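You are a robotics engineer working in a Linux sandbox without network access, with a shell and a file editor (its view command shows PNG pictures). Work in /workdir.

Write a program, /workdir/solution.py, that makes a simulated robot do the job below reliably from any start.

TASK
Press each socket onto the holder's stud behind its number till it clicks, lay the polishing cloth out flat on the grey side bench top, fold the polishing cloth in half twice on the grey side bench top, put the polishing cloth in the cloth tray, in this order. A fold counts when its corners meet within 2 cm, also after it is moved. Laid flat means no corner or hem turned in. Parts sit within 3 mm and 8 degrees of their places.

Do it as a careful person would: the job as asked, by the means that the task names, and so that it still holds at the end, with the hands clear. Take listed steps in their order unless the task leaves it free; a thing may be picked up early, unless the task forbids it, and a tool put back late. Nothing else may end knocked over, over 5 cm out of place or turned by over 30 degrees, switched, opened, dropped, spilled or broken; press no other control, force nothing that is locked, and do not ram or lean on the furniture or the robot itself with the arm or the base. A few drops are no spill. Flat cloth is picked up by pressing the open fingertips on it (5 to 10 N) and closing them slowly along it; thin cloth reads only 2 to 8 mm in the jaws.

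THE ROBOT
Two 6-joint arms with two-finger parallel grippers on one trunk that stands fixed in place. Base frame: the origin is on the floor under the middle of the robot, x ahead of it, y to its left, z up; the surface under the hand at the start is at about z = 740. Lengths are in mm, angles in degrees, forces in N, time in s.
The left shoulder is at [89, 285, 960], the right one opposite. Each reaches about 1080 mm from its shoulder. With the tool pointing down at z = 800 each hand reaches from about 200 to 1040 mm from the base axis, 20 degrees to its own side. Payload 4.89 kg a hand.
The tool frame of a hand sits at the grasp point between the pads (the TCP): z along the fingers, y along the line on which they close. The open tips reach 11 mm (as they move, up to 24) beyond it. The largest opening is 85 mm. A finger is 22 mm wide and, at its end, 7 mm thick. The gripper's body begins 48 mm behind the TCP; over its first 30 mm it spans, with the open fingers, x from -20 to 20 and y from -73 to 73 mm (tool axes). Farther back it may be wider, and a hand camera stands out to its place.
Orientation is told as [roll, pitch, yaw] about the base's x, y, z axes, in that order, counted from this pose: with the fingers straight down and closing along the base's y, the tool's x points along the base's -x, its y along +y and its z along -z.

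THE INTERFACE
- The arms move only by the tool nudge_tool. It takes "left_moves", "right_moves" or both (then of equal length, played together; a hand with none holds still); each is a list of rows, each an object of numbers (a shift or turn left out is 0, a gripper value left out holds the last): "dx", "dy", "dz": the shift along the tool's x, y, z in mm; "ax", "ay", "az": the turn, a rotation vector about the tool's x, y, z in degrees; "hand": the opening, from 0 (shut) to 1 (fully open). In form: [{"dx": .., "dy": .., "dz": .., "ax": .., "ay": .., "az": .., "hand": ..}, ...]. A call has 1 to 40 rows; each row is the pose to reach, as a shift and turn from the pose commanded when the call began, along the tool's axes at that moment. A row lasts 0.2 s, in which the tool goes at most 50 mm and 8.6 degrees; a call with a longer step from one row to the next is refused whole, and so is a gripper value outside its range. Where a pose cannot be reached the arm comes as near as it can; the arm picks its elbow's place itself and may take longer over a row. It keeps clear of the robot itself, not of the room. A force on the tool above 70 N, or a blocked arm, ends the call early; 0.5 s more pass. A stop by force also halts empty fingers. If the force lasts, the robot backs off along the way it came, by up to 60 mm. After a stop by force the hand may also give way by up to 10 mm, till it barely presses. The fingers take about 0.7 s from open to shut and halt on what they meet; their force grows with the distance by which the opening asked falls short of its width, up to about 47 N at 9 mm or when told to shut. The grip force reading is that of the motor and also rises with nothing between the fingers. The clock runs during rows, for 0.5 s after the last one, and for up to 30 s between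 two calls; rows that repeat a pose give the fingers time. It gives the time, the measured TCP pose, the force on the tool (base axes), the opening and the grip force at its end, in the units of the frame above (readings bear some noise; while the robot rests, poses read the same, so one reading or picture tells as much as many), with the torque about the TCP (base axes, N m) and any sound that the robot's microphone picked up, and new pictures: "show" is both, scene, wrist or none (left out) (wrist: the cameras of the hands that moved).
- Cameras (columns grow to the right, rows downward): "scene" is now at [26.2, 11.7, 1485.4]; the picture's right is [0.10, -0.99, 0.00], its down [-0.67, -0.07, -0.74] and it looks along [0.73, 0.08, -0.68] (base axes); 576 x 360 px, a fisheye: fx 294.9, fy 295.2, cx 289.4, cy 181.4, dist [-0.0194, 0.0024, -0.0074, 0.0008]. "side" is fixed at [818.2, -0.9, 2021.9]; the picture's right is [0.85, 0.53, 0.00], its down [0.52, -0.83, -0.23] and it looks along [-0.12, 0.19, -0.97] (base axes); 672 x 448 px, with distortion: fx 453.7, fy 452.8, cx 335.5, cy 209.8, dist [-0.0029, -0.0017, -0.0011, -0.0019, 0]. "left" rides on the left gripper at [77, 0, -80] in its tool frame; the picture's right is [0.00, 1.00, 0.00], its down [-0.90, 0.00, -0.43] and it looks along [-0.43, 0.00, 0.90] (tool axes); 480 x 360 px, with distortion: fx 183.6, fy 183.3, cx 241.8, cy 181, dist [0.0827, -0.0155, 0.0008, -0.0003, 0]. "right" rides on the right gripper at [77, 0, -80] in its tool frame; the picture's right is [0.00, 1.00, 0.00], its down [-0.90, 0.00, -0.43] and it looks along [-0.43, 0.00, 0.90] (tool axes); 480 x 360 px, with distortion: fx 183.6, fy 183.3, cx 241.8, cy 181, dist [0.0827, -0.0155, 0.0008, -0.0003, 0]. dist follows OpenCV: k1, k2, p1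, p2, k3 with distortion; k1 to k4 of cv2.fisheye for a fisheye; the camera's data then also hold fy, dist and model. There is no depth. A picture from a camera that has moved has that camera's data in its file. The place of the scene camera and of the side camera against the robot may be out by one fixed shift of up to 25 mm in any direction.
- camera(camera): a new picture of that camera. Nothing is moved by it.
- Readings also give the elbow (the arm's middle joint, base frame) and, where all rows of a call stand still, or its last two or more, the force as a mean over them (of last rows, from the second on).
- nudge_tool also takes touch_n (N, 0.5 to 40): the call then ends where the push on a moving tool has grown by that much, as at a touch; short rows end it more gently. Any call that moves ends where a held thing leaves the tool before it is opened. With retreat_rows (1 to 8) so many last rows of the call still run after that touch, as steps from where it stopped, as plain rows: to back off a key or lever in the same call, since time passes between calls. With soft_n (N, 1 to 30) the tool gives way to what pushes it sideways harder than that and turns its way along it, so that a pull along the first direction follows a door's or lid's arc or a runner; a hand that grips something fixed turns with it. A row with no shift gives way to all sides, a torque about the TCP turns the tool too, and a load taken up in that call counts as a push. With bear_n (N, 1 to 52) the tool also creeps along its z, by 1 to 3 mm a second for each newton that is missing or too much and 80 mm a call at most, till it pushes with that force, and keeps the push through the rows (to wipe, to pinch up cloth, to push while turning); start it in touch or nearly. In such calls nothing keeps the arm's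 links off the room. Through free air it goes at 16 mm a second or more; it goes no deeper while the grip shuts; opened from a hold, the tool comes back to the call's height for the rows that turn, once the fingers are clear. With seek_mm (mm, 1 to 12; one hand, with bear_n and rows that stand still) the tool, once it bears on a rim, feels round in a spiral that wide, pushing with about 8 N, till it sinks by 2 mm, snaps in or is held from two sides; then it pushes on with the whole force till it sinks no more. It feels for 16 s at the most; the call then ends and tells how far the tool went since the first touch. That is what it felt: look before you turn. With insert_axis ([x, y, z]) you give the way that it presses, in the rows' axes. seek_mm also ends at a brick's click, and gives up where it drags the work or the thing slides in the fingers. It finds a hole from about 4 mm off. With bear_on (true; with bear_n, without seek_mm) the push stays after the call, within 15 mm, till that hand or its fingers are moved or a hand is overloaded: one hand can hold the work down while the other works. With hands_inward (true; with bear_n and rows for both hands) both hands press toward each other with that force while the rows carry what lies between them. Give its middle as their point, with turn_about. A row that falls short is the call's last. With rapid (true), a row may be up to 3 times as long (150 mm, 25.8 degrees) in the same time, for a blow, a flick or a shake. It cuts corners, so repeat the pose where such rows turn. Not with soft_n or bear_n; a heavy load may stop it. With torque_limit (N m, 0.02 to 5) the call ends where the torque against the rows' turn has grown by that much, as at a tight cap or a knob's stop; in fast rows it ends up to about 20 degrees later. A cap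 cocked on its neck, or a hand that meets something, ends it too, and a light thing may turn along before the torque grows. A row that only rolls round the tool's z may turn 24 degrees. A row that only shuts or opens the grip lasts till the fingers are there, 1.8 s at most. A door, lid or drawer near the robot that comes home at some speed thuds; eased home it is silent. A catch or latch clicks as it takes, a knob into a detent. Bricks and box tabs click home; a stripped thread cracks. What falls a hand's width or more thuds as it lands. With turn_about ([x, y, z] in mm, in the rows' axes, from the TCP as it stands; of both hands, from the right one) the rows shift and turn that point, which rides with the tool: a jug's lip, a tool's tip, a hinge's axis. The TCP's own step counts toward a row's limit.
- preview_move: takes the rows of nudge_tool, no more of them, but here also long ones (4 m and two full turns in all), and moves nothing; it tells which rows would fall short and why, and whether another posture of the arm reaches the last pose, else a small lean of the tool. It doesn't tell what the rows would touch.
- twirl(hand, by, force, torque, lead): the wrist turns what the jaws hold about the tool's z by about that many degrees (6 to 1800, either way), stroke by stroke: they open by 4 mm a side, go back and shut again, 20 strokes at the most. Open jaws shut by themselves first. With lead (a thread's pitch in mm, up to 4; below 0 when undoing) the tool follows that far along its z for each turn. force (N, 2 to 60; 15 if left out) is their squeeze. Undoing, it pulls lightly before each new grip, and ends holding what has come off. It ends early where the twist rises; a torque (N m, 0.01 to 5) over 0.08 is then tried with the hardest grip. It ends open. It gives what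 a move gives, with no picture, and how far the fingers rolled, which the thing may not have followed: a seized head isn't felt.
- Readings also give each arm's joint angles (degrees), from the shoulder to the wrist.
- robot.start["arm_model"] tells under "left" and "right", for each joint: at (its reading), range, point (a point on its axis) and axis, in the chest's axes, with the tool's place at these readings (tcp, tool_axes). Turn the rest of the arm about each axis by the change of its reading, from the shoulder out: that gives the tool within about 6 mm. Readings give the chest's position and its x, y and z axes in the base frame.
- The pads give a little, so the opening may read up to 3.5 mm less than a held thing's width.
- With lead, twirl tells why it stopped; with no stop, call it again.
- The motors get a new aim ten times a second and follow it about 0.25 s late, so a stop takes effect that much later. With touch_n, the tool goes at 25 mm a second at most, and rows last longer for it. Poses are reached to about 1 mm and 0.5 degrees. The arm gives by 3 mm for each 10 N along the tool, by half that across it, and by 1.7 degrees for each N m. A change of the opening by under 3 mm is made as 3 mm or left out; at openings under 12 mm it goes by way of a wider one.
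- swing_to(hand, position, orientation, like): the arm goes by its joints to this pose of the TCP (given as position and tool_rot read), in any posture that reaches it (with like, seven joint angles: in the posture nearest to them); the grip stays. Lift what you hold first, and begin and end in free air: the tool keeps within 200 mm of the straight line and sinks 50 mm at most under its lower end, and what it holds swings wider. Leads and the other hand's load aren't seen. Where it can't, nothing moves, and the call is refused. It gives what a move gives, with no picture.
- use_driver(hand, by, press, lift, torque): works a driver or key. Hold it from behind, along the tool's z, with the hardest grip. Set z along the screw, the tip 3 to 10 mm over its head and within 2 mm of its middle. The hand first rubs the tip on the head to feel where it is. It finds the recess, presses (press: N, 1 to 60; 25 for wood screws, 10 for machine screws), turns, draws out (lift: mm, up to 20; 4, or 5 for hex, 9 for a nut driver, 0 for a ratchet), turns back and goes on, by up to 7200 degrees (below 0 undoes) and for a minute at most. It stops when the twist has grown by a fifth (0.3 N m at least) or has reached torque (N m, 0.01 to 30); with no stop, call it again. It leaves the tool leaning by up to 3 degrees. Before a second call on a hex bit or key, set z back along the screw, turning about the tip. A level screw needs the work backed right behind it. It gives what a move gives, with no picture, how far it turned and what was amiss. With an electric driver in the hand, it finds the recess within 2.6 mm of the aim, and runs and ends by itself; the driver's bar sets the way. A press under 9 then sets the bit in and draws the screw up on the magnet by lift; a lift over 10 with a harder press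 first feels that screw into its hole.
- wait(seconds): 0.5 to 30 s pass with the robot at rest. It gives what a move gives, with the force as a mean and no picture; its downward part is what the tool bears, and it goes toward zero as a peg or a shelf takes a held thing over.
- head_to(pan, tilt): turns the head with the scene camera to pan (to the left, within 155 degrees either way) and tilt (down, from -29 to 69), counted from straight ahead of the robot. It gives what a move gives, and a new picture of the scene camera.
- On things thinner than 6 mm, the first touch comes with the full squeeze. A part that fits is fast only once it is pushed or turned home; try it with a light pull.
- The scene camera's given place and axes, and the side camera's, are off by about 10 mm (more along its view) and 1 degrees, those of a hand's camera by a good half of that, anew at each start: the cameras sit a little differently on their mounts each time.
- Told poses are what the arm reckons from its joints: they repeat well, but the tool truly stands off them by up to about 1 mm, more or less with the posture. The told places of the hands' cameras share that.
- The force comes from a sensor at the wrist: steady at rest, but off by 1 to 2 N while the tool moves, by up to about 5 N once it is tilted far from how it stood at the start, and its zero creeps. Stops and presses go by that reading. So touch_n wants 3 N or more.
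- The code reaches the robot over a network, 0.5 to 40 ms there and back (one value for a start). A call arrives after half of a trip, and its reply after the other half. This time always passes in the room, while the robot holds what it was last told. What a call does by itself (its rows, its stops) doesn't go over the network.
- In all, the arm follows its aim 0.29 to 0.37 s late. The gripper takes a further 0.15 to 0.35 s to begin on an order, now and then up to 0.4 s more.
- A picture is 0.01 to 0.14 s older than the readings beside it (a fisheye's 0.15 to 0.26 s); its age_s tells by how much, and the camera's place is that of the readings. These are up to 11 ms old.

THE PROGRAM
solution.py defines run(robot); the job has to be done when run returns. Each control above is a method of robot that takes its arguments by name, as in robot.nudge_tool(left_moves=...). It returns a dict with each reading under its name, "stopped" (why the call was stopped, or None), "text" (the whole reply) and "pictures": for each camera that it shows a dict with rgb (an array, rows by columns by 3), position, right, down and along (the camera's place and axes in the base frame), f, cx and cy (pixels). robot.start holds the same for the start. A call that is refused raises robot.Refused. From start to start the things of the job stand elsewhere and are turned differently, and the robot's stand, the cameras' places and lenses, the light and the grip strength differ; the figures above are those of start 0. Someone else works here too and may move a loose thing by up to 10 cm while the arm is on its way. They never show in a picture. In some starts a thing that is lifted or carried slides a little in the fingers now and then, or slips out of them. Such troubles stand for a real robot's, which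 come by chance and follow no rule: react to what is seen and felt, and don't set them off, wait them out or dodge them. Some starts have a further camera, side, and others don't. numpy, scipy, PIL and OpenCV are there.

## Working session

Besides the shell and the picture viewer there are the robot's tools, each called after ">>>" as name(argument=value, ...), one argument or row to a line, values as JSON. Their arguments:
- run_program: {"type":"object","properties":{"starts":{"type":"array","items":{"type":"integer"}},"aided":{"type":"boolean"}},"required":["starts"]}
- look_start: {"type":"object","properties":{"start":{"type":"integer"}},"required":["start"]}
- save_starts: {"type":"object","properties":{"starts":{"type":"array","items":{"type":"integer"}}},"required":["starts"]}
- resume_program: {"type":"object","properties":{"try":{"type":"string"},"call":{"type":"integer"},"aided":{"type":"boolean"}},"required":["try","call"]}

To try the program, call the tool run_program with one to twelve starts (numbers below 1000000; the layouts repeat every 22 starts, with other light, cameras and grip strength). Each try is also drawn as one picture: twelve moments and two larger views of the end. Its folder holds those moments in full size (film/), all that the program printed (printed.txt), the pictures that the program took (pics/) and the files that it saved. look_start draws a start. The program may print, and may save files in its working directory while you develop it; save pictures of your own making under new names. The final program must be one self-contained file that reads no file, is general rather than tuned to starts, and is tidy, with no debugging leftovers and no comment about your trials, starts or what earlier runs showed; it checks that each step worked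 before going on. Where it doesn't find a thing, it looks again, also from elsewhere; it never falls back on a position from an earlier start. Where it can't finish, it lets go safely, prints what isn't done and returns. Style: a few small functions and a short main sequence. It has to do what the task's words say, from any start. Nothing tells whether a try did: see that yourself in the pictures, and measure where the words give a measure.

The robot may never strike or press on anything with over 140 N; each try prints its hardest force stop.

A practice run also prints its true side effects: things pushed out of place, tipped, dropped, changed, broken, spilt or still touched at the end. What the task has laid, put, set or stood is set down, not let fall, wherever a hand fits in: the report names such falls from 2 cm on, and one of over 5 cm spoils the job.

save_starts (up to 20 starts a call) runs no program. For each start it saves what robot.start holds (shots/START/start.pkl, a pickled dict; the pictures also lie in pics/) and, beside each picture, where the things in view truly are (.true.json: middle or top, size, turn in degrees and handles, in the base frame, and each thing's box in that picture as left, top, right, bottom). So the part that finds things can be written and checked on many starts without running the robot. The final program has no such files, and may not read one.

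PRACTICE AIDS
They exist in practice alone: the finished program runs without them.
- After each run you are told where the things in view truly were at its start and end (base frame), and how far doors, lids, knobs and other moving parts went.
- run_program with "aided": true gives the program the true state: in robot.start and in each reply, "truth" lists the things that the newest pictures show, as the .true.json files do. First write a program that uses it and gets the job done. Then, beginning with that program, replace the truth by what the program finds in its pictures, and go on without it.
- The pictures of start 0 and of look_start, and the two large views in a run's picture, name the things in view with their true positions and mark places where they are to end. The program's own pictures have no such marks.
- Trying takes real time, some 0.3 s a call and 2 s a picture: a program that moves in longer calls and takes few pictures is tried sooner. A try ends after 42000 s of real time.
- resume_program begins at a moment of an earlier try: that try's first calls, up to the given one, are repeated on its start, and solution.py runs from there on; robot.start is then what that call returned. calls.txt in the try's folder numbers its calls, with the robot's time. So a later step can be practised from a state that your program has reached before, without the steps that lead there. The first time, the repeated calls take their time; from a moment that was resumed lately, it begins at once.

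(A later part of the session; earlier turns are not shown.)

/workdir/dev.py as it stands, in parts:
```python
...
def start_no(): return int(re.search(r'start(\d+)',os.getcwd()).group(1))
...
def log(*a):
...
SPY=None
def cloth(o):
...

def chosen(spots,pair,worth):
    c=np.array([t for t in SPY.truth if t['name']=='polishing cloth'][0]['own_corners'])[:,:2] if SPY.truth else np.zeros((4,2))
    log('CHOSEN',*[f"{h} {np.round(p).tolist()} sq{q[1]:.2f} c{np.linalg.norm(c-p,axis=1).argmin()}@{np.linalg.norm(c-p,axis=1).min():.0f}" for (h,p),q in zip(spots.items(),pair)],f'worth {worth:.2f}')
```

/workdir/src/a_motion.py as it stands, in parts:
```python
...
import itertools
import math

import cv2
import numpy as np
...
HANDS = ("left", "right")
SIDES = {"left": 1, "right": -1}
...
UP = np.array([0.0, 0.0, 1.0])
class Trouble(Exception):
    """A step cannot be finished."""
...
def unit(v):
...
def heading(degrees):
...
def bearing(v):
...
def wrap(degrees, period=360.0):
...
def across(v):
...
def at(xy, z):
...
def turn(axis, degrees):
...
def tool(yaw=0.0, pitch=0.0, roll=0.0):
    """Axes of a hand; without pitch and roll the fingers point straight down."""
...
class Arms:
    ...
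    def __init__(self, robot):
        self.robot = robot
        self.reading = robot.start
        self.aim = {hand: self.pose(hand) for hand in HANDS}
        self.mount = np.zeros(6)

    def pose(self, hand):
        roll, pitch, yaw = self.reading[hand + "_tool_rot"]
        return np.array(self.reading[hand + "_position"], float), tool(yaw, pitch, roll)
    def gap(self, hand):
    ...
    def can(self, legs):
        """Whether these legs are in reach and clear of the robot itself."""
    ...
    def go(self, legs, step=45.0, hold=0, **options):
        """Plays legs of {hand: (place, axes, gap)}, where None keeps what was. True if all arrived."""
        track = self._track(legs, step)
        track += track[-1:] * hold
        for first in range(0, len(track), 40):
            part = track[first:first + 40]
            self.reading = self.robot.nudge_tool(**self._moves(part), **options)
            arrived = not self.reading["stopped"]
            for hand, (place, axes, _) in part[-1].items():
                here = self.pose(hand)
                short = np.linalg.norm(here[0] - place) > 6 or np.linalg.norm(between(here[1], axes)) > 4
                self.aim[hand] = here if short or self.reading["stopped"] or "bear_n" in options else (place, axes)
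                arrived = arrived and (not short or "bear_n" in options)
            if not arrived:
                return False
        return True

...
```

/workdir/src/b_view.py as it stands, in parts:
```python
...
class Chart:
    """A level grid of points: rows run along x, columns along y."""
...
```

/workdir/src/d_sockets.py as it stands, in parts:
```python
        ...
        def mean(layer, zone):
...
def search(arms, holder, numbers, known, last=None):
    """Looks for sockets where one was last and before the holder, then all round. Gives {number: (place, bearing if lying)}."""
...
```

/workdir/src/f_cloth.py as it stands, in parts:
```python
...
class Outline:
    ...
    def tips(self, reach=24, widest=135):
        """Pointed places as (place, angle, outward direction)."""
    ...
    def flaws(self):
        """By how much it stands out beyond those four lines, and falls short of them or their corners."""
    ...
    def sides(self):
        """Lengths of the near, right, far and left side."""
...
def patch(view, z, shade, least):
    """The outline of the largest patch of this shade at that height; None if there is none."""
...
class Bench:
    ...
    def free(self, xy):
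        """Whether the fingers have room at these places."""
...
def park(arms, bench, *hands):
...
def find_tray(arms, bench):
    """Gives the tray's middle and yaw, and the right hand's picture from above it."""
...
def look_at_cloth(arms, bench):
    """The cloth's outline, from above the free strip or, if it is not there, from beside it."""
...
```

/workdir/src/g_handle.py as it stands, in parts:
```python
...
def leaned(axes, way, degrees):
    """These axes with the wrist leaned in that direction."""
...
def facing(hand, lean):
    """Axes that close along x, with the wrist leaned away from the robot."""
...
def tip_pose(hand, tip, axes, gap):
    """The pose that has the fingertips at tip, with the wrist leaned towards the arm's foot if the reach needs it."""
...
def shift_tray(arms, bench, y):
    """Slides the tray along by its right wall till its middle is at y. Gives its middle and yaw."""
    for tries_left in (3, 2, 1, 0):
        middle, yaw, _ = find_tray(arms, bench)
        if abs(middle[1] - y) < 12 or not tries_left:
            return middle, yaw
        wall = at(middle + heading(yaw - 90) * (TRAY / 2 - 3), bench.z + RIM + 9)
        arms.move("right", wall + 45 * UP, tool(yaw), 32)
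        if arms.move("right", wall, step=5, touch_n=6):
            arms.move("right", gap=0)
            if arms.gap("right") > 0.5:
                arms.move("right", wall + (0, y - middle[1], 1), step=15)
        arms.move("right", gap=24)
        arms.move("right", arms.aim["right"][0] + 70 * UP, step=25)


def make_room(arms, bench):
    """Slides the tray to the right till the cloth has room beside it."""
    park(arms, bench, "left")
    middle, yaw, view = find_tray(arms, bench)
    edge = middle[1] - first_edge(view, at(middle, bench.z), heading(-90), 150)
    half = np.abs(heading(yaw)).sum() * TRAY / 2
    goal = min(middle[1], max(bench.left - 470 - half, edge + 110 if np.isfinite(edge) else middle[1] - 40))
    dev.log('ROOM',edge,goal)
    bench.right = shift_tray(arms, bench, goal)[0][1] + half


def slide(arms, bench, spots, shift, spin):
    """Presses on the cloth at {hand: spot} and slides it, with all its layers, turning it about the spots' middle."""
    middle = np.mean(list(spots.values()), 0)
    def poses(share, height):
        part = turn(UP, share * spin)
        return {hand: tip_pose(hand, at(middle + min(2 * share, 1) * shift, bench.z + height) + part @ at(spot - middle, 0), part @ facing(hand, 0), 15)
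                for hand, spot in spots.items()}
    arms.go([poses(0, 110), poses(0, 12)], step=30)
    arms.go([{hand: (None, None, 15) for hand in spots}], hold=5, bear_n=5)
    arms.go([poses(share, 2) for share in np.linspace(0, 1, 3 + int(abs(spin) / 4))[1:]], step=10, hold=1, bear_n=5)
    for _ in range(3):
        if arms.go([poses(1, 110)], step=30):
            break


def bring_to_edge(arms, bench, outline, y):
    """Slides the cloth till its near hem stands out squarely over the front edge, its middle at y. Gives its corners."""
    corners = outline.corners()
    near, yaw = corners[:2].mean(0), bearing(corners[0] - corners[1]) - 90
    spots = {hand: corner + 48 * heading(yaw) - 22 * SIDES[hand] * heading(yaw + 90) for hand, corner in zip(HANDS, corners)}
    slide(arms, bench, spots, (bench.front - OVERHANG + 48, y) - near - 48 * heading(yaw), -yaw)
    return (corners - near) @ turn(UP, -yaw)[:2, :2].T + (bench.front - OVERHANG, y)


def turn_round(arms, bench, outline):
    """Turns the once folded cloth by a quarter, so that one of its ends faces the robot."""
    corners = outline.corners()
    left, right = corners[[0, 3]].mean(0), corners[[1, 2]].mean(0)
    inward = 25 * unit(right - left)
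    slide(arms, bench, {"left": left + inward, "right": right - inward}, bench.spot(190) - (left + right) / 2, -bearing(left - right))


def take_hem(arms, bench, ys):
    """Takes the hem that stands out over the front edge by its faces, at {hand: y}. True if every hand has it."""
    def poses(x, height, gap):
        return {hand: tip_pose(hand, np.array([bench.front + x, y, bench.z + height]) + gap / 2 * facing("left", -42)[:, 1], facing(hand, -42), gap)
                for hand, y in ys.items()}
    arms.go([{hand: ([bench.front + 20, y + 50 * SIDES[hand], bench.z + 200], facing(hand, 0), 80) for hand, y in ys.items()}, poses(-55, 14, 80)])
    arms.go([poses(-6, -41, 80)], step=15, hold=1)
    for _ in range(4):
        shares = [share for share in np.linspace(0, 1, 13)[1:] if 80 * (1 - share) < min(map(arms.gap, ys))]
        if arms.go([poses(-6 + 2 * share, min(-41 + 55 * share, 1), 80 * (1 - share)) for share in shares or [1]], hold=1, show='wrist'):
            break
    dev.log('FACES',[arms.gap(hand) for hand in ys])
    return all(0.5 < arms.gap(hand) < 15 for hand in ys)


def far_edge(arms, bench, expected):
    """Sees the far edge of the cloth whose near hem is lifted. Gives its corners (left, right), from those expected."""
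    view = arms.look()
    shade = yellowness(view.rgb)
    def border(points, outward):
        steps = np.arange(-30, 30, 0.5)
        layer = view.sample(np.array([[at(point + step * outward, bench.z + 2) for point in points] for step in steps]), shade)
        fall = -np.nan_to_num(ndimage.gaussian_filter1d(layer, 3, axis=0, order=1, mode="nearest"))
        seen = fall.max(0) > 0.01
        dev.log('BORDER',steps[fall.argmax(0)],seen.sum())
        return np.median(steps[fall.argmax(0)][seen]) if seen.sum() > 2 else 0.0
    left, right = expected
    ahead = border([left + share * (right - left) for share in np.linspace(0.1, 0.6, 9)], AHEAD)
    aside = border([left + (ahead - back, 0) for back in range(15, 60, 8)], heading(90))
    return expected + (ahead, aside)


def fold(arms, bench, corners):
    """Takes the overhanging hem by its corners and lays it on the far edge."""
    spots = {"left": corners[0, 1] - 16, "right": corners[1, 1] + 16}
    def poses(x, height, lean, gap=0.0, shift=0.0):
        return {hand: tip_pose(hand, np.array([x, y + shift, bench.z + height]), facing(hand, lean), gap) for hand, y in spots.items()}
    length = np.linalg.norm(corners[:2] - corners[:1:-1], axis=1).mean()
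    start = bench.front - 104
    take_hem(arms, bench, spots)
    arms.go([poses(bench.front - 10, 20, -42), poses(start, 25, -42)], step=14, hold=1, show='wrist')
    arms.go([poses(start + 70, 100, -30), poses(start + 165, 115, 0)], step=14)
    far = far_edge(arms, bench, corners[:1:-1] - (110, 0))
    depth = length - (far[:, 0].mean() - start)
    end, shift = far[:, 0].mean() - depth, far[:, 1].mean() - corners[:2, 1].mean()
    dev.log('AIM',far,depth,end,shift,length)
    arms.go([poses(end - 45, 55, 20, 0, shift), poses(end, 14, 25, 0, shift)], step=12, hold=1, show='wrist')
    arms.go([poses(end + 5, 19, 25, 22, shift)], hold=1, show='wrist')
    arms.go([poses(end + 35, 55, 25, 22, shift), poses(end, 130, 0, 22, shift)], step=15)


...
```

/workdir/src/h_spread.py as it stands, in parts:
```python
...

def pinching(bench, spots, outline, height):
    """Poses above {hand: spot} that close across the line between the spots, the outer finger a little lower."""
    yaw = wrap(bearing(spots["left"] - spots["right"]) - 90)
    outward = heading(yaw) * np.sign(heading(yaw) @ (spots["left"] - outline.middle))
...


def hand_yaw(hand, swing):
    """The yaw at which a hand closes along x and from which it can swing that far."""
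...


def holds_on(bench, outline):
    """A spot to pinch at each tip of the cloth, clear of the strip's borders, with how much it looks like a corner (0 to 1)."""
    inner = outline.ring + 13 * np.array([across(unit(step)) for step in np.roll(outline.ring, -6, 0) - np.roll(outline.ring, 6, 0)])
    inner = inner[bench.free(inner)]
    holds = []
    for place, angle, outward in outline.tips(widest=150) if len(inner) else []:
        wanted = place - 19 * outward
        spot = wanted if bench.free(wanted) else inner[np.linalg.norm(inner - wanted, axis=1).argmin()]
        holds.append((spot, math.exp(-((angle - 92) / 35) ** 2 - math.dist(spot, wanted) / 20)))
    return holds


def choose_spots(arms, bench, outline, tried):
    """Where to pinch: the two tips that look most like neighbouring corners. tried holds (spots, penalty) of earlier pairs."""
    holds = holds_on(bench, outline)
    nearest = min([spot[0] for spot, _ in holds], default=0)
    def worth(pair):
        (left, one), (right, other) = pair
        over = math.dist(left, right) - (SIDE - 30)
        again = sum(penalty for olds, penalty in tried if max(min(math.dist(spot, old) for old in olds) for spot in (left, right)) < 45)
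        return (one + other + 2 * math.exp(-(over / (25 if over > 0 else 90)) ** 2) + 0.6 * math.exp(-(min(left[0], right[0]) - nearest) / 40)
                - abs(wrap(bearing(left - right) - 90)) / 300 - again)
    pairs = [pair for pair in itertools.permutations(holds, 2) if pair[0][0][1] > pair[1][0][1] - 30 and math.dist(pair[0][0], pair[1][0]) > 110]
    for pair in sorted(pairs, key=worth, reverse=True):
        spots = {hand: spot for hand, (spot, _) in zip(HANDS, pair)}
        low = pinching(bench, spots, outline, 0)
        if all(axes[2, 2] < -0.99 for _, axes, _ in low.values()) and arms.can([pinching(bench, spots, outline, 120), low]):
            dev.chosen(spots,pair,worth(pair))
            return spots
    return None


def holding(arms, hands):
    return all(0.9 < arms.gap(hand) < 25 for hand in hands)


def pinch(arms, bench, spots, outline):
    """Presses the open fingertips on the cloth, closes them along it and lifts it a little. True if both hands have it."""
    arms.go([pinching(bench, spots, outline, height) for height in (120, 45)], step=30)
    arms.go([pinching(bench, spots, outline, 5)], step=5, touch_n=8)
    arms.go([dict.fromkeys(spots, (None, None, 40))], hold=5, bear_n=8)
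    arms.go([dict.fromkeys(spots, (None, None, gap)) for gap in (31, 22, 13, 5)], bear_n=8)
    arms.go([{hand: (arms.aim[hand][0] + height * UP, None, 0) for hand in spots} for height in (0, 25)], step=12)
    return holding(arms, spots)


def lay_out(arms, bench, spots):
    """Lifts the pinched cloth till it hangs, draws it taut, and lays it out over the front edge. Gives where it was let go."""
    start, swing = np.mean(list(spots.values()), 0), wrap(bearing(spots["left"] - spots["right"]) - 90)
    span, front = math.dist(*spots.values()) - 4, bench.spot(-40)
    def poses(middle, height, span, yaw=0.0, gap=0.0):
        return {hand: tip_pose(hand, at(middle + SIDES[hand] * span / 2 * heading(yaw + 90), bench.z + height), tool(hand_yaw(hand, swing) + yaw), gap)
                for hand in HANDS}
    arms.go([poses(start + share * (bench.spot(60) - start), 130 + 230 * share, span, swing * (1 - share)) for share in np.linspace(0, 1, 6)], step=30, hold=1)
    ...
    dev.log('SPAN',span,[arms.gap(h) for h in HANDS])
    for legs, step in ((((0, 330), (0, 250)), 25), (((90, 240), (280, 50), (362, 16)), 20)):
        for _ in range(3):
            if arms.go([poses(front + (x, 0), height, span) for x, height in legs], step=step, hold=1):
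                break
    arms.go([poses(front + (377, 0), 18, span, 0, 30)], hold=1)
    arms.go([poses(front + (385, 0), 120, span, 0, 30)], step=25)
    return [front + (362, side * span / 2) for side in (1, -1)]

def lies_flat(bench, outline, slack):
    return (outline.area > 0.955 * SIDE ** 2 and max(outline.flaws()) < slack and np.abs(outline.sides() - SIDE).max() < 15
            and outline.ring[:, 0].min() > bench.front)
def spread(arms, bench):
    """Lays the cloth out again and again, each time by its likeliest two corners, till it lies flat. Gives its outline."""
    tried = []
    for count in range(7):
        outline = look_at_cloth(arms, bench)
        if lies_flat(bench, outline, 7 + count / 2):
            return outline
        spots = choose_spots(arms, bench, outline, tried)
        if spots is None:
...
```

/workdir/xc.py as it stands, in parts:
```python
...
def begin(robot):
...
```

```bash
cd /workdir && python3 - <<'E'
s=open('src/a_motion.py').read()
s=s.replace("import math\n","import math\nimport re\n")
s=s.replace('''        self.mount = np.zeros(6)

''','''        self.mount = np.zeros(6)
        self.halt_on_loss = True

''',1)
s=s.replace('''            if not arrived:
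                return False
''','''            lost = re.search(r"row (\\d+).*left the tool", self.reading["text"])
            if lost and not self.halt_on_loss:
                return self.go(track[first + int(lost[1]):] or track[-1:], step, **options)
            if not arrived:
                return False
''')
open('src/a_motion.py','w').write(s)

s=open('src/g_handle.py').read()
s=s.replace('''    for _ in range(3):
        if arms.go([poses(1, 110)], step=30):
            break
''','''    arms.go([poses(1, 110)], step=30)
''')
s=s.replace("wall + 45 * UP, tool(yaw), 32)","wall + 45 * UP, tool(yaw), 40)")
a=s.index('def take_hem('); b=s.index('def far_edge(')
s=s[:a]+'''def holding(arms, hands):
    return all(0.9 < arms.gap(hand) < 25 for hand in hands)


def take_hem(arms, bench, ys):
    """Takes the hem that stands out over the front edge by its faces, at {hand: y}. Unless every hand has it, lets go and backs off."""
    def poses(x, height, gap):
        return {hand: tip_pose(hand, np.array([bench.front + x, y, bench.z + height]) + gap / 2 * facing("left", -42)[:, 1], facing(hand, -42), gap)
                for hand, y in ys.items()}
    above = {hand: ([bench.front + 20, y + 50 * SIDES[hand], bench.z + 200], facing(hand, 0), 80) for hand, y in ys.items()}
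    arms.go([above, poses(-55, 14, 80)])
    arms.go([poses(-6, -41, 80)], step=15, hold=1)
    arms.go([poses(-6 + 2 * share, min(-41 + 55 * share, 1), 80 * (1 - share)) for share in np.linspace(0, 1, 13)[1:]], hold=1, show='wrist')
    dev.log('FACES',[arms.gap(hand) for hand in ys])
    if holding(arms, ys):
        return True
    arms.go([poses(-8, -5, 30), poses(-55, 14, 30), above], step=20)
    return False


'''+s[b:]
a=s.index('def fold(')
s=s[:a]+'''def fold(arms, bench, outline):
    """Takes the near hem by its corners and lays it on the far edge. Gives the new outline, or None if that is not half the old one."""
    corners = bring_to_edge(arms, bench, outline)
    spots = {"left": corners[0, 1] - 16, "right": corners[1, 1] + 16}
    def poses(x, height, lean, gap=0.0, shift=0.0):
        return {hand: tip_pose(hand, np.array([x, y + shift, bench.z + height]), facing(hand, lean), gap) for hand, y in spots.items()}
    length = outline.sides()[1::2].mean()
    start = bench.front - 104
    if not take_hem(arms, bench, spots):
        return None
    arms.go([poses(bench.front - 10, 20, -42), poses(start, 25, -42)], step=14, hold=1)
    arms.go([poses(start + 70, 100, -30), poses(start + 165, 115, 0)], step=14)
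    far = far_edge(arms, bench, corners[:1:-1] - (110, 0))
    depth = length - (far[:, 0].mean() - start)
    LEAN,H,BACK=dev.variant()
    end, shift = far[:, 0].mean() - depth - BACK, far[:, 1].mean() - corners[:2, 1].mean()
    dev.log('AIM',far,depth,end,shift,length,LEAN,H,BACK)
    arms.go([poses(end - 45, 60, LEAN-5, 0, shift), poses(end, H, LEAN, 0, shift)], step=12, hold=1, show='wrist')
    kept = holding(arms, spots)
    arms.go([poses(end, H+3, LEAN, 16, shift)], hold=1)
    arms.go([poses(end + 40, H+3, LEAN, 16, shift), poses(end + 45, 60, 25, 16, shift), poses(end, 130, 0, 16, shift)], step=12)
    folded = look_at_cloth(arms, bench)
    excess = folded.sides() - outline.sides() * (1, 0.5, 1, 0.5)
    dev.log('EXCESS',excess,kept)
    return folded if kept and np.abs(excess).max() < 14 and max(folded.flaws()) < 14 else None


def stow(arms, bench, outline):
    """Takes the folded cloth by the middle of its crease and lays it in the tray. True if it lies there as it was folded."""
    def pose(spot, height, lean, way, gap=0.0):
        return {"right": tip_pose("right", at(spot, bench.z + height), turn(UP, way) @ facing("right", lean), gap)}
    y = bring_to_edge(arms, bench, outline)[:2, 1].mean()
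    park(arms, bench, "left")
    tray, yaw, _ = find_tray(arms, bench)
    ahead = heading(yaw)
    if not take_hem(arms, bench, {"right": y}):
        return False
    arms.go([pose((bench.front + x, y), height, lean, 0) for x, height, lean in ((0, 40, -42), (70, 150, -20), (110, 205, 0))]
            + [pose(tray + 70 * ahead, 205, 0, yaw), pose(tray + 85 * ahead, 160, 0, yaw)], step=16, hold=2, show='wrist')
    arms.go([pose(tray + x * ahead, height, lean, yaw) for x, height, lean in ((80, 142, 0), (10, 90, -10), (-45, 40, -20), (-58, 18, -20))], step=10, show='wrist')
    arms.go([pose(tray - 58 * ahead, 24, -20, yaw, 24)], hold=1)
    arms.go([pose(tray - 86 * ahead, 60, -20, yaw, 24), pose(tray - 76 * ahead, 130, 0, yaw, 24)], step=15)
    tray, yaw, view = find_tray(arms, bench)
    laid = patch(view, bench.z + 10, yellowness, 0.15)
    dev.cloth(laid); dev.log('STOWED',laid.middle-tray,laid.sides()-outline.sides())
    return True
'''
s=s.replace('''def bring_to_edge(arms, bench, outline, y):
    """Slides the cloth till its near hem stands out squarely over the front edge, its middle at y. Gives its corners."""
    corners = outline.corners()
''','''def bring_to_edge(arms, bench, outline):
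    """Slides the cloth till its near hem stands out squarely over the front edge. Gives its corners there."""
    corners, y = outline.corners(), bench.spot(0)[1]
''')
s=s.replace('''-bearing(left - right))
''','''-bearing(left - right))
    return look_at_cloth(arms, bench)
''').replace("so that one of its ends faces the robot.","so that one of its ends faces the robot. Gives its outline.")
s=s.replace('''"""Slides the tray to the right till the cloth has room beside it."""''','''"""Slides the tray to the right till the cloth has room beside it. Gives the y at which it stood."""''')
s=s.replace("    bench.right = shift_tray(arms, bench, goal)[0][1] + half\n","    bench.right = shift_tray(arms, bench, goal)[0][1] + half\n    return middle[1]\n")
open('src/g_handle.py','w').write(s)

s=open('src/h_spread.py').read()
a=s.index('def holding('); b=s.index('def pinch(')
s=s[:a]+s[b:]
s=s.replace('''    for legs, step in ((((0, 330), (0, 250)), 25), (((90, 240), (280, 50), (362, 16)), 20)):
        for _ in range(3):
            if arms.go([poses(front + (x, 0), height, span) for x, height in legs], step=step, hold=1):
                break
''','''    arms.go([poses(front, height, span) for height in (330, 250)], step=25, hold=1)
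    arms.go([poses(front + (x, 0), height, span) for x, height in ((90, 240), (280, 50), (362, 16))], step=20, hold=1)
''')
s=s.replace("outline.area > 0.955 * SIDE ** 2","outline.area > 0.965 * SIDE ** 2").replace("range(7)","range(12)").replace("7 + count / 2","7 + count / 4")
a=s.index('def pinching('); b=s.index('def hand_yaw(')
s=s[:a]+'''def pinching(bench, grips, lean, height):
    """Poses above {hand: (spot, outward)} that close across the line between the spots, the outer finger a little lower."""
    yaw = bearing(grips["left"][0] - grips["right"][0]) - 90
    return {hand: tip_pose(hand, at(spot, bench.z + height),
                           leaned(tool(hand_yaw(hand, wrap(yaw)) + yaw), heading(yaw), math.copysign(lean, heading(yaw) @ outward)), 40)
            for hand, (spot, outward) in grips.items()}


'''+s[b:]
a=s.index('def holds_on('); b=s.index('def lay_out(')
s=s[:a]+'''def holds_on(bench, outline):
    """For each tip of the cloth: a spot to pinch with room for the fingers, the way it points, how like a corner it is (0 to 1)."""
    inner = outline.ring + 13 * np.array([across(unit(step)) for step in np.roll(outline.ring, -6, 0) - np.roll(outline.ring, 6, 0)])
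    inner = inner[bench.free(inner)]
    holds = []
    for place, angle, outward in outline.tips(widest=150) if len(inner) else []:
        wanted = place - 19 * outward
        spot = wanted if bench.free(wanted) else inner[np.linalg.norm(inner - wanted, axis=1).argmin()]
        holds.append((spot, outward, math.exp(-((angle - 92) / 35) ** 2 - math.dist(spot, wanted) / 20)))
    return holds


def choose_grips(arms, bench, outline, tried):
    """The two tips that look most like neighbouring corners, as {hand: (spot, outward)}. tried holds (spots, penalty) of earlier pairs."""
    holds = holds_on(bench, outline)
    nearest = min([spot[0] for spot, *_ in holds], default=0)
    def worth(pair):
        (left, _, one), (right, _, other) = pair
        over = math.dist(left, right) - (SIDE - 30)
        again = sum(penalty for olds, penalty in tried if max(min(math.dist(spot, old) for old in olds) for spot in (left, right)) < 45)
        return (one + other + 2 * math.exp(-(over / (25 if over > 0 else 90)) ** 2) + 0.6 * math.exp(-(min(left[0], right[0]) - nearest) / 40)
                - abs(wrap(bearing(left - right) - 90)) / 300 - again)
    pairs = [(left, right) for left, right in itertools.permutations(holds, 2) if left[0][1] > right[0][1] - 30 and math.dist(left[0], right[0]) > 110]
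    for pair in sorted(pairs, key=worth, reverse=True):
        grips = {hand: hold[:2] for hand, hold in zip(HANDS, pair)}
        low = pinching(bench, grips, 0, 0)
        if all(axes[2, 2] < -0.995 for _, axes, _ in low.values()) and arms.can([pinching(bench, grips, 3, 120), low]):
            dev.chosen(pair,worth(pair))
            return grips
    return None


def pinch(arms, above):
    """Presses the open fingertips on the cloth, closes them along it and lifts it a little. above gives the poses for a height.

    Unless every hand has it, lets go again."""
    hands = list(above(0))
    def raised(height, gap):
        return {hand: (arms.aim[hand][0] + height * UP, None, gap) for hand in hands}
    arms.go([above(120), above(45)], step=30)
    arms.go([above(5)], step=5, touch_n=8)
    arms.go([raised(0, 40)], hold=5, bear_n=8)
    arms.go([raised(0, gap) for gap in (31, 22, 13, 5)], bear_n=8)
    arms.go([raised(0, 0), raised(25, 0)], step=12)
    if holding(arms, hands):
        return True
    dev.log('MISSED',[arms.gap(h) for h in hands])
    arms.go([raised(-15, 0), raised(-15, 40), raised(90, 40)], step=25)
    return False


'''+s[b:]
s=s.replace("def lay_out(arms, bench, spots):","def lay_out(arms, bench, left, right):")
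s=s.replace('''    start, swing = np.mean(list(spots.values()), 0), wrap(bearing(spots["left"] - spots["right"]) - 90)
    span, front = math.dist(*spots.values()) - 4, bench.spot(-40)
''','''    start, swing = (left + right) / 2, wrap(bearing(left - right) - 90)
    span, front = math.dist(left, right) - 4, bench.spot(-40)
''')
a=s.index('def lies_flat(')
s=s[:a]+'''def fetch(arms, bench, outline):
    """Pinches the cloth up with one hand and draws it out over the middle of the strip."""
    hand = "left" if outline.middle[1] > bench.spot(0)[1] else "right"
    points = Chart(outline.middle, 200, bench.z, 10).points.reshape(-1, 3)[:, :2]
    spot = max(points[points[:, 0] > bench.front + 15],
               key=lambda point: min(cv2.pointPolygonTest(outline.ring.astype(np.float32), point.tolist(), True), 40) - point[0] / 50)
    def pose(place, height, gap=40):
        return {hand: tip_pose(hand, at(place, bench.z + height), tool(), gap)}
    if pinch(arms, lambda height: pose(spot, height)):
        arms.go([pose(spot, 300, 0), pose(bench.spot(40), 300, 0), pose(bench.spot(100), 200, 0), pose(bench.spot(290), 25, 0)], step=25)
        arms.go([pose(bench.spot(290), height) for height in (25, 120)], step=25)


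'''+s[a:]
a=s.index('        spots = choose_spots(')
s=s[:a]+'''        grips = choose_grips(arms, bench, outline, tried)
        if grips is None:
            fetch(arms, bench, outline)
            continue
        spots, lean = [spot for spot, _ in grips.values()], (3, 6, 1)[misses % 3]
        if pinch(arms, lambda height: pinching(bench, grips, lean, height)):
            tried, misses = [(lay_out(arms, bench, *spots), 2.0)], 0
        else:
            tried, misses = tried + [(spots, 0.5)], misses + 1
    raise Trouble("the cloth could not be laid out flat")
'''
s=s.replace("    tried = []\n","    tried, misses = [], 0\n")
open('src/h_spread.py','w').write(s)

s=open('dev.py').read()
a=s.index('def chosen(')
s=s[:a]+'''def chosen(pair,worth):
    c=np.array([t for t in SPY.truth if t['name']=='polishing cloth'][0]['own_corners'])[:,:2] if SPY.truth else np.zeros((4,2))
    log('CHOSEN',*[f"{np.round(p).tolist()} sq{q:.2f} c{np.linalg.norm(c-p,axis=1).argmin()}@{np.linalg.norm(c-p,axis=1).min():.0f}" for p,_,q in pair],f'worth {worth:.2f}')
def variant():
    return [(25,18,2),(35,22,3),(35,30,7),(42,22,2)][start_no()%4]
'''
open('dev.py','w').write(s)
E
cat > solution.py <<'E'
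import sys; sys.path.insert(0,'/workdir')
from xc import *
def run(robot):
    spy,arms,holder,bench=begin(robot); arms.halt_on_loss=False
    home=make_room(arms,bench); log('STRIP',bench.right,bench.left)
    o=spread(arms,bench); log('FLAT')
    o=fold(arms,bench,o)
    o=o and fold(arms,bench,turn_round(arms,bench,o))
    log('DONE',o and stow(arms,bench,o))
    shift_tray(arms,bench,home)
E
python3 -c "import xc"
```

```text
(no output)
```

>>> run_program(
  starts=[4,5,9,10,14,16,19,3],
  aided=true,
)

```text
start 4: the program ran to its end; ended at 238 s after 116 calls; force stops 0; side effects: none; picture: runs/039_start4/film.png
truly, at the start (base frame, mm): ten millimetre socket middle [620.0, 449.0, 763.0], turned -90.0 degrees; eleven millimetre socket middle [680.0, 425.0, 763.0], turned -53.0 degrees; twelve millimetre socket middle [620.0, 303.0, 763.0], turned -16.0 degrees; thirteen millimetre socket middle [680.0, 328.0, 763.0], turned 21.0 degrees; fourteen millimetre socket middle [680.0, 522.0, 763.0], turned 58.0 degrees; fifteen millimetre socket middle [620.0, 352.0, 763.0], turned 95.0 degrees; seventeen millimetre socket middle [680.0, 376.0, 763.0], turned 132.0 degrees; nineteen millimetre socket middle [620.0, 400.0, 763.0], turned 169.0 degrees; twenty-one millimetre socket middle [680.0, 473.0, 763.0], turned -154.0 degrees; twenty-two millimetre socket middle [620.0, 497.0, 763.0], turned -117.0 degrees; twenty-four millimetre socket middle [680.0, 279.0, 763.0], turned -80.0 degrees; polishing cloth middle [750.0, 8.0, 760.0], its own corners [[759.0, 138.0, 741.0], [740.0, 18.0, 741.0], [692.0, -115.0, 741.0], [739.0, -96.0, 752.0]], 20% lying open; grey side bench top top [863.0, 95.0, 740.0], turned -90.0 degrees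; cloth tray inside top [718.0, -279.0, 744.0], turned -80.0 degrees; draining pan middle [650.0, 400.0, 746.0], turned -90.0 degrees; socket holder middle [820.0, 375.0, 751.0], turned -90.0 degrees
truly, at the end (base frame, mm): ten millimetre socket middle [620.0, 449.0, 763.0], turned -90.0 degrees; eleven millimetre socket middle [680.0, 425.0, 763.0], turned -53.0 degrees; twelve millimetre socket middle [620.0, 303.0, 763.0], turned -16.0 degrees; thirteen millimetre socket middle [680.0, 328.0, 763.0], turned 21.0 degrees; fourteen millimetre socket middle [680.0, 522.0, 763.0], turned 58.0 degrees; fifteen millimetre socket middle [620.0, 352.0, 763.0], turned 95.0 degrees; seventeen millimetre socket middle [680.0, 376.0, 763.0], turned 132.0 degrees; nineteen millimetre socket middle [620.0, 400.0, 763.0], turned 169.0 degrees; twenty-one millimetre socket middle [680.0, 473.0, 763.0], turned -154.0 degrees; twenty-two millimetre socket middle [620.0, 497.0, 763.0], turned -117.0 degrees; twenty-four millimetre socket middle [680.0, 279.0, 763.0], turned -80.0 degrees; polishing cloth middle [621.0, 20.0, 731.0], its own corners [[781.0, -46.0, 747.0], [785.0, -50.0, 747.0], [515.0, -74.0, 670.0], [518.0, -58.0, 665.0]], 41% lying open; grey side bench top top [863.0, 95.0, 740.0], turned -90.0 degrees; cloth tray inside top [721.0, -282.0, 744.0], turned -81.0 degrees; cloth tray middle [721.0, -282.0, 757.0], turned -81.0 degrees; draining pan middle [650.0, 400.0, 746.0], turned -90.0 degrees

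start 5: the program ran to its end; ended at 252 s after 116 calls; force stops 0; side effects: none; picture: runs/039_start5/film.png
truly, at the start (base frame, mm): ten millimetre socket middle [670.0, 499.0, 763.0], turned -90.0 degrees; eleven millimetre socket middle [730.0, 475.0, 763.0], turned -53.0 degrees; twelve millimetre socket middle [670.0, 353.0, 763.0], turned -16.0 degrees; thirteen millimetre socket middle [730.0, 378.0, 763.0], turned 21.0 degrees; fourteen millimetre socket middle [730.0, 572.0, 763.0], turned 58.0 degrees; fifteen millimetre socket middle [670.0, 402.0, 763.0], turned 95.0 degrees; seventeen millimetre socket middle [730.0, 426.0, 763.0], turned 132.0 degrees; nineteen millimetre socket middle [670.0, 450.0, 763.0], turned 169.0 degrees; twenty-one millimetre socket middle [730.0, 523.0, 763.0], turned -154.0 degrees; twenty-two millimetre socket middle [670.0, 547.0, 763.0], turned -117.0 degrees; twenty-four millimetre socket middle [730.0, 329.0, 763.0], turned -80.0 degrees; polishing cloth middle [800.0, 58.0, 760.0], its own corners [[809.0, 188.0, 741.0], [790.0, 68.0, 741.0], [742.0, -65.0, 741.0], [789.0, -46.0, 752.0]], 20% lying open; grey side bench top top [913.0, 145.0, 740.0], turned -90.0 degrees; cloth tray inside top [765.0, -205.0, 744.0], turned -98.0 degrees; cloth tray middle [765.0, -205.0, 757.0], turned -98.0 degrees; draining pan middle [700.0, 450.0, 746.0], turned -90.0 degrees
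truly, at the end (base frame, mm): ten millimetre socket middle [670.0, 499.0, 763.0], turned -90.0 degrees; eleven millimetre socket middle [730.0, 475.0, 763.0], turned -53.0 degrees; twelve millimetre socket middle [670.0, 353.0, 763.0], turned -16.0 degrees; thirteen millimetre socket middle [730.0, 378.0, 763.0], turned 21.0 degrees; fourteen millimetre socket middle [730.0, 572.0, 763.0], turned 58.0 degrees; fifteen millimetre socket middle [670.0, 402.0, 763.0], turned 95.0 degrees; seventeen millimetre socket middle [730.0, 426.0, 763.0], turned 132.0 degrees; nineteen millimetre socket middle [670.0, 450.0, 763.0], turned 169.0 degrees; twenty-one millimetre socket middle [730.0, 523.0, 763.0], turned -154.0 degrees; twenty-two millimetre socket middle [670.0, 547.0, 763.0], turned -117.0 degrees; twenty-four millimetre socket middle [730.0, 329.0, 763.0], turned -80.0 degrees; polishing cloth middle [679.0, 74.0, 733.0], its own corners [[839.0, -1.0, 746.0], [842.0, 0.0, 745.0], [573.0, -14.0, 674.0], [572.0, -5.0, 675.0]], 42% lying open; grey side bench top top [913.0, 145.0, 740.0], turned -90.0 degrees; cloth tray inside top [766.0, -205.0, 744.0], turned -99.0 degrees; cloth tray middle [766.0, -205.0, 757.0], turned -99.0 degrees; draining pan middle [700.0, 450.0, 746.0], turned -90.0 degrees

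start 9: the program ran to its end; ended at 300 s after 140 calls; force stops 0; side effects: none; picture: runs/039_start9/film.png
truly, at the start (base frame, mm): ten millimetre socket middle [620.0, 399.0, 763.0], turned -90.0 degrees; eleven millimetre socket middle [680.0, 375.0, 763.0], turned -53.0 degrees; twelve millimetre socket middle [620.0, 253.0, 763.0], turned -16.0 degrees; thirteen millimetre socket middle [680.0, 278.0, 763.0], turned 21.0 degrees; fourteen millimetre socket middle [680.0, 472.0, 763.0], turned 58.0 degrees; fifteen millimetre socket middle [620.0, 302.0, 763.0], turned 95.0 degrees; seventeen millimetre socket middle [680.0, 326.0, 763.0], turned 132.0 degrees; nineteen millimetre socket middle [620.0, 350.0, 763.0], turned 169.0 degrees; twenty-one millimetre socket middle [680.0, 423.0, 763.0], turned -154.0 degrees; twenty-two millimetre socket middle [620.0, 447.0, 763.0], turned -117.0 degrees; twenty-four millimetre socket middle [680.0, 229.0, 763.0], turned -80.0 degrees; polishing cloth middle [740.0, -29.0, 763.0], its own corners [[759.0, 88.0, 741.0], [738.0, -32.0, 741.0], [682.0, -153.0, 762.0], [704.0, 32.0, 745.0]], 22% lying open; grey side bench top top [863.0, 45.0, 740.0], turned -90.0 degrees; cloth tray inside top [712.0, -270.0, 744.0], turned -64.0 degrees; draining pan middle [650.0, 350.0, 746.0], turned -90.0 degrees; cloth tray middle [712.0, -270.0, 757.0], turned -64.0 degrees
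truly, at the end (base frame, mm): ten millimetre socket middle [620.0, 399.0, 763.0], turned -90.0 degrees; eleven millimetre socket middle [680.0, 375.0, 763.0], turned -53.0 degrees; twelve millimetre socket middle [620.0, 253.0, 763.0], turned -16.0 degrees; thirteen millimetre socket middle [680.0, 278.0, 763.0], turned 21.0 degrees; fourteen millimetre socket middle [680.0, 472.0, 763.0], turned 58.0 degrees; fifteen millimetre socket middle [620.0, 302.0, 763.0], turned 95.0 degrees; seventeen millimetre socket middle [680.0, 326.0, 763.0], turned 132.0 degrees; nineteen millimetre socket middle [620.0, 350.0, 763.0], turned 169.0 degrees; twenty-one millimetre socket middle [680.0, 423.0, 763.0], turned -154.0 degrees; twenty-two millimetre socket middle [620.0, 447.0, 763.0], turned -117.0 degrees; twenty-four millimetre socket middle [680.0, 229.0, 763.0], turned -80.0 degrees; polishing cloth middle [612.0, -39.0, 745.0], its own corners [[590.0, -124.0, 747.0], [676.0, -114.0, 741.0], [679.0, -111.0, 743.0], [618.0, -122.0, 750.0]], 22% lying open; grey side bench top top [863.0, 45.0, 740.0], turned -90.0 degrees; cloth tray inside top [706.0, -269.0, 744.0], turned -63.0 degrees; cloth tray middle [706.0, -269.0, 757.0], turned -63.0 degrees

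start 10: the program ran to its end; ended at 395 s after 172 calls; force stops 0; side effects: none; picture: runs/039_start10/film.png
truly, at the start (base frame, mm): ten millimetre socket middle [570.0, 449.0, 763.0], turned -90.0 degrees; eleven millimetre socket middle [630.0, 425.0, 763.0], turned -53.0 degrees; twelve millimetre socket middle [570.0, 304.0, 763.0], turned -16.0 degrees; thirteen millimetre socket middle [630.0, 328.0, 763.0], turned 21.0 degrees; fourteen millimetre socket middle [630.0, 522.0, 763.0], turned 58.0 degrees; fifteen millimetre socket middle [570.0, 352.0, 763.0], turned 95.0 degrees; seventeen millimetre socket middle [630.0, 376.0, 763.0], turned 132.0 degrees; nineteen millimetre socket middle [570.0, 401.0, 763.0], turned 169.0 degrees; twenty-one millimetre socket middle [630.0, 473.0, 763.0], turned -154.0 degrees; twenty-two millimetre socket middle [570.0, 498.0, 763.0], turned -117.0 degrees; twenty-four millimetre socket middle [630.0, 279.0, 763.0], turned -80.0 degrees; polishing cloth middle [703.0, 9.0, 763.0], its own corners [[708.0, 139.0, 741.0], [690.0, 18.0, 741.0], [652.0, -111.0, 745.0], [698.0, -96.0, 783.0]], 19% lying open; grey side bench top top [813.0, 95.0, 740.0], turned -90.0 degrees; cloth tray inside top [683.0, -226.0, 744.0], turned -68.0 degrees; draining pan middle [600.0, 400.0, 746.0], turned -90.0 degrees; cloth tray middle [683.0, -226.0, 757.0], turned -68.0 degrees
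truly, at the end (base frame, mm): ten millimetre socket middle [570.0, 449.0, 763.0], turned -90.0 degrees; eleven millimetre socket middle [630.0, 425.0, 763.0], turned -53.0 degrees; twelve millimetre socket middle [570.0, 304.0, 763.0], turned -16.0 degrees; thirteen millimetre socket middle [630.0, 328.0, 763.0], turned 21.0 degrees; fourteen millimetre socket middle [630.0, 522.0, 763.0], turned 58.0 degrees; fifteen millimetre socket middle [570.0, 352.0, 763.0], turned 95.0 degrees; seventeen millimetre socket middle [630.0, 376.0, 763.0], turned 132.0 degrees; nineteen millimetre socket middle [570.0, 401.0, 763.0], turned 169.0 degrees; twenty-one millimetre socket middle [630.0, 473.0, 763.0], turned -154.0 degrees; twenty-two millimetre socket middle [570.0, 498.0, 763.0], turned -117.0 degrees; twenty-four millimetre socket middle [630.0, 279.0, 763.0], turned -80.0 degrees; polishing cloth middle [668.0, -227.0, 753.0], its own corners [[766.0, -257.0, 746.0], [769.0, -268.0, 745.0], [741.0, -287.0, 745.0], [760.0, -270.0, 747.0]], 25% lying open; grey side bench top top [813.0, 95.0, 740.0], turned -90.0 degrees; cloth tray inside top [681.0, -227.0, 744.0], turned -67.0 degrees; draining pan middle [600.0, 400.0, 746.0], turned -90.0 degrees; cloth tray middle [681.0, -227.0, 757.0], turned -67.0 degrees

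start 14: the program ran to its end; ended at 355 s after 157 calls; force stops 0; side effects: none; picture: runs/039_start14/film.png
truly, at the start (base frame, mm): ten millimetre socket middle [570.0, 449.0, 763.0], turned -90.0 degrees; eleven millimetre socket middle [630.0, 425.0, 763.0], turned -53.0 degrees; twelve millimetre socket middle [570.0, 304.0, 763.0], turned -16.0 degrees; thirteen millimetre socket middle [630.0, 328.0, 763.0], turned 21.0 degrees; fourteen millimetre socket middle [630.0, 522.0, 763.0], turned 58.0 degrees; fifteen millimetre socket middle [570.0, 352.0, 763.0], turned 95.0 degrees; seventeen millimetre socket middle [630.0, 376.0, 763.0], turned 132.0 degrees; nineteen millimetre socket middle [570.0, 401.0, 763.0], turned 169.0 degrees; twenty-one millimetre socket middle [630.0, 473.0, 763.0], turned -154.0 degrees; twenty-two millimetre socket middle [570.0, 498.0, 763.0], turned -117.0 degrees; twenty-four millimetre socket middle [630.0, 279.0, 763.0], turned -80.0 degrees; polishing cloth middle [700.0, 8.0, 760.0], its own corners [[709.0, 138.0, 741.0], [690.0, 18.0, 741.0], [642.0, -115.0, 741.0], [689.0, -96.0, 752.0]], 20% lying open; grey side bench top top [813.0, 95.0, 740.0], turned -90.0 degrees; cloth tray inside top [652.0, -291.0, 744.0], turned -91.0 degrees; draining pan middle [600.0, 400.0, 746.0], turned -90.0 degrees; socket holder middle [770.0, 375.0, 751.0], turned -90.0 degrees
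truly, at the end (base frame, mm): ten millimetre socket middle [570.0, 449.0, 763.0], turned -90.0 degrees; eleven millimetre socket middle [630.0, 425.0, 763.0], turned -53.0 degrees; twelve millimetre socket middle [570.0, 304.0, 763.0], turned -16.0 degrees; thirteen millimetre socket middle [630.0, 328.0, 763.0], turned 21.0 degrees; fourteen millimetre socket middle [630.0, 522.0, 763.0], turned 58.0 degrees; fifteen millimetre socket middle [570.0, 352.0, 763.0], turned 95.0 degrees; seventeen millimetre socket middle [630.0, 376.0, 763.0], turned 132.0 degrees; nineteen millimetre socket middle [570.0, 401.0, 763.0], turned 169.0 degrees; twenty-one millimetre socket middle [630.0, 473.0, 763.0], turned -154.0 degrees; twenty-two millimetre socket middle [570.0, 498.0, 763.0], turned -117.0 degrees; twenty-four millimetre socket middle [630.0, 279.0, 763.0], turned -80.0 degrees; polishing cloth middle [634.0, -289.0, 753.0], its own corners [[689.0, -354.0, 753.0], [707.0, -346.0, 745.0], [715.0, -368.0, 753.0], [677.0, -368.0, 745.0]], 23% lying open; grey side bench top top [813.0, 95.0, 740.0], turned -90.0 degrees; cloth tray inside top [652.0, -290.0, 744.0], turned -92.0 degrees; draining pan middle [600.0, 400.0, 746.0], turned -90.0 degrees; cloth tray middle [652.0, -290.0, 757.0], turned -92.0 degrees

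start 16: the program ran to its end; ended at 286 s after 133 calls; force stops 0; side effects: none; picture: runs/039_start16/film.png
truly, at the start (base frame, mm): ten millimetre socket middle [570.0, 499.0, 763.0], turned -90.0 degrees; eleven millimetre socket middle [630.0, 475.0, 763.0], turned -53.0 degrees; twelve millimetre socket middle [570.0, 354.0, 763.0], turned -16.0 degrees; thirteen millimetre socket middle [630.0, 378.0, 763.0], turned 21.0 degrees; fourteen millimetre socket middle [630.0, 572.0, 763.0], turned 58.0 degrees; fifteen millimetre socket middle [570.0, 402.0, 763.0], turned 95.0 degrees; seventeen millimetre socket middle [630.0, 426.0, 763.0], turned 132.0 degrees; nineteen millimetre socket middle [560.0, 446.0, 757.0], turned -75.0 degrees; twenty-one millimetre socket middle [630.0, 523.0, 763.0], turned -154.0 degrees; twenty-two millimetre socket middle [570.0, 548.0, 763.0], turned -117.0 degrees; twenty-four millimetre socket middle [630.0, 329.0, 763.0], turned -80.0 degrees; polishing cloth middle [698.0, 61.0, 762.0], its own corners [[709.0, 188.0, 741.0], [690.0, 68.0, 741.0], [638.0, -51.0, 749.0], [656.0, -25.0, 756.0]], 18% lying open; grey side bench top top [813.0, 145.0, 740.0], turned -90.0 degrees; cloth tray inside top [680.0, -194.0, 744.0], turned -110.0 degrees; draining pan middle [600.0, 450.0, 746.0], turned -90.0 degrees; socket holder middle [770.0, 425.0, 751.0], turned -90.0 degrees
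truly, at the end (base frame, mm): ten millimetre socket middle [570.0, 499.0, 763.0], turned -90.0 degrees; eleven millimetre socket middle [630.0, 475.0, 763.0], turned -53.0 degrees; twelve millimetre socket middle [570.0, 354.0, 763.0], turned -16.0 degrees; thirteen millimetre socket middle [630.0, 378.0, 763.0], turned 21.0 degrees; fourteen millimetre socket middle [630.0, 572.0, 763.0], turned 58.0 degrees; fifteen millimetre socket middle [570.0, 402.0, 763.0], turned 95.0 degrees; seventeen millimetre socket middle [630.0, 426.0, 763.0], turned 132.0 degrees; nineteen millimetre socket middle [560.0, 446.0, 757.0], turned -75.0 degrees; twenty-one millimetre socket middle [630.0, 523.0, 763.0], turned -154.0 degrees; twenty-two millimetre socket middle [570.0, 548.0, 763.0], turned -117.0 degrees; twenty-four millimetre socket middle [630.0, 329.0, 763.0], turned -80.0 degrees; polishing cloth middle [620.0, 86.0, 744.0], its own corners [[678.0, 250.0, 747.0], [714.0, 238.0, 756.0], [694.0, -71.0, 760.0], [666.0, -57.0, 764.0]], 52% lying open; grey side bench top top [813.0, 145.0, 740.0], turned -90.0 degrees; cloth tray inside top [681.0, -192.0, 744.0], turned -110.0 degrees; cloth tray middle [681.0, -192.0, 757.0], turned -110.0 degrees

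start 19: the program ran to its end; ended at 346 s after 157 calls; force stops 0; side effects: none; picture: runs/039_start19/film.png
truly, at the start (base frame, mm): ten millimetre socket middle [520.0, 449.0, 763.0], turned -90.0 degrees; eleven millimetre socket middle [580.0, 425.0, 763.0], turned -53.0 degrees; twelve millimetre socket middle [520.0, 304.0, 763.0], turned -16.0 degrees; thirteen millimetre socket middle [580.0, 328.0, 763.0], turned 21.0 degrees; fourteen millimetre socket middle [580.0, 522.0, 763.0], turned 58.0 degrees; fifteen millimetre socket middle [520.0, 352.0, 763.0], turned 95.0 degrees; seventeen millimetre socket middle [580.0, 376.0, 763.0], turned 132.0 degrees; nineteen millimetre socket middle [520.0, 401.0, 763.0], turned 169.0 degrees; twenty-one millimetre socket middle [580.0, 473.0, 763.0], turned -154.0 degrees; twenty-two millimetre socket middle [520.0, 498.0, 763.0], turned -117.0 degrees; twenty-four millimetre socket middle [580.0, 279.0, 763.0], turned -80.0 degrees; polishing cloth middle [650.0, 8.0, 760.0], its own corners [[659.0, 138.0, 741.0], [640.0, 18.0, 741.0], [592.0, -115.0, 741.0], [639.0, -96.0, 752.0]], 20% lying open; grey side bench top top [763.0, 95.0, 740.0], turned -90.0 degrees; cloth tray inside top [611.0, -277.0, 744.0], turned -68.0 degrees; cloth tray middle [611.0, -277.0, 757.0], turned -68.0 degrees; draining pan middle [550.0, 400.0, 746.0], turned -90.0 degrees
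truly, at the end (base frame, mm): ten millimetre socket middle [520.0, 449.0, 763.0], turned -90.0 degrees; eleven millimetre socket middle [580.0, 425.0, 763.0], turned -53.0 degrees; twelve millimetre socket middle [520.0, 304.0, 763.0], turned -16.0 degrees; thirteen millimetre socket middle [580.0, 328.0, 763.0], turned 21.0 degrees; fourteen millimetre socket middle [580.0, 522.0, 763.0], turned 58.0 degrees; fifteen millimetre socket middle [520.0, 352.0, 763.0], turned 95.0 degrees; seventeen millimetre socket middle [580.0, 376.0, 763.0], turned 132.0 degrees; nineteen millimetre socket middle [520.0, 401.0, 763.0], turned 169.0 degrees; twenty-one millimetre socket middle [580.0, 473.0, 763.0], turned -154.0 degrees; twenty-two millimetre socket middle [520.0, 498.0, 763.0], turned -117.0 degrees; twenty-four millimetre socket middle [580.0, 279.0, 763.0], turned -80.0 degrees; polishing cloth middle [595.0, -270.0, 752.0], its own corners [[686.0, -327.0, 745.0], [703.0, -322.0, 745.0], [707.0, -314.0, 745.0], [686.0, -268.0, 749.0]], 27% lying open; grey side bench top top [763.0, 95.0, 740.0], turned -90.0 degrees; cloth tray inside top [608.0, -272.0, 744.0], turned -69.0 degrees; draining pan middle [550.0, 400.0, 746.0], turned -90.0 degrees; cloth tray middle [608.0, -272.0, 757.0], turned -69.0 degrees

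start 3: the program ran to its end; ended at 387 s after 180 calls; force stops 0; side effects: none; picture: runs/039_start3/film.png
truly, at the start (base frame, mm): ten millimetre socket middle [620.0, 399.0, 763.0], turned -90.0 degrees; eleven millimetre socket middle [680.0, 375.0, 763.0], turned -53.0 degrees; twelve millimetre socket middle [620.0, 253.0, 763.0], turned -16.0 degrees; thirteen millimetre socket middle [680.0, 278.0, 763.0], turned 21.0 degrees; fourteen millimetre socket middle [680.0, 472.0, 763.0], turned 58.0 degrees; fifteen millimetre socket middle [620.0, 302.0, 763.0], turned 95.0 degrees; seventeen millimetre socket middle [680.0, 326.0, 763.0], turned 132.0 degrees; nineteen millimetre socket middle [620.0, 350.0, 763.0], turned 169.0 degrees; twenty-one millimetre socket middle [680.0, 423.0, 763.0], turned -154.0 degrees; twenty-two millimetre socket middle [620.0, 447.0, 763.0], turned -117.0 degrees; twenty-four millimetre socket middle [680.0, 229.0, 763.0], turned -80.0 degrees; polishing cloth middle [750.0, -42.0, 760.0], its own corners [[759.0, 88.0, 741.0], [740.0, -32.0, 741.0], [692.0, -165.0, 741.0], [739.0, -146.0, 752.0]], 20% lying open; grey side bench top top [863.0, 45.0, 740.0], turned -90.0 degrees; cloth tray inside top [737.0, -315.0, 744.0], turned -102.0 degrees; draining pan middle [650.0, 350.0, 746.0], turned -90.0 degrees; cloth tray middle [737.0, -315.0, 757.0], turned -102.0 degrees
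truly, at the end (base frame, mm): ten millimetre socket middle [620.0, 399.0, 763.0], turned -90.0 degrees; eleven millimetre socket middle [680.0, 375.0, 763.0], turned -53.0 degrees; twelve millimetre socket middle [620.0, 253.0, 763.0], turned -16.0 degrees; thirteen millimetre socket middle [680.0, 278.0, 763.0], turned 21.0 degrees; fourteen millimetre socket middle [680.0, 472.0, 763.0], turned 58.0 degrees; fifteen millimetre socket middle [620.0, 302.0, 763.0], turned 95.0 degrees; seventeen millimetre socket middle [680.0, 326.0, 763.0], turned 132.0 degrees; nineteen millimetre socket middle [620.0, 350.0, 763.0], turned 169.0 degrees; twenty-one millimetre socket middle [680.0, 423.0, 763.0], turned -154.0 degrees; twenty-two millimetre socket middle [620.0, 447.0, 763.0], turned -117.0 degrees; twenty-four millimetre socket middle [680.0, 229.0, 763.0], turned -80.0 degrees; polishing cloth middle [720.0, -333.0, 753.0], its own corners [[806.0, -425.0, 747.0], [749.0, -422.0, 754.0], [725.0, -374.0, 745.0], [794.0, -421.0, 747.0]], 28% lying open; grey side bench top top [863.0, 45.0, 740.0], turned -90.0 degrees; cloth tray inside top [734.0, -323.0, 744.0], turned -103.0 degrees; draining pan middle [650.0, 350.0, 746.0], turned -90.0 degrees; cloth tray middle [734.0, -323.0, 757.0], turned -103.0 degrees
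```

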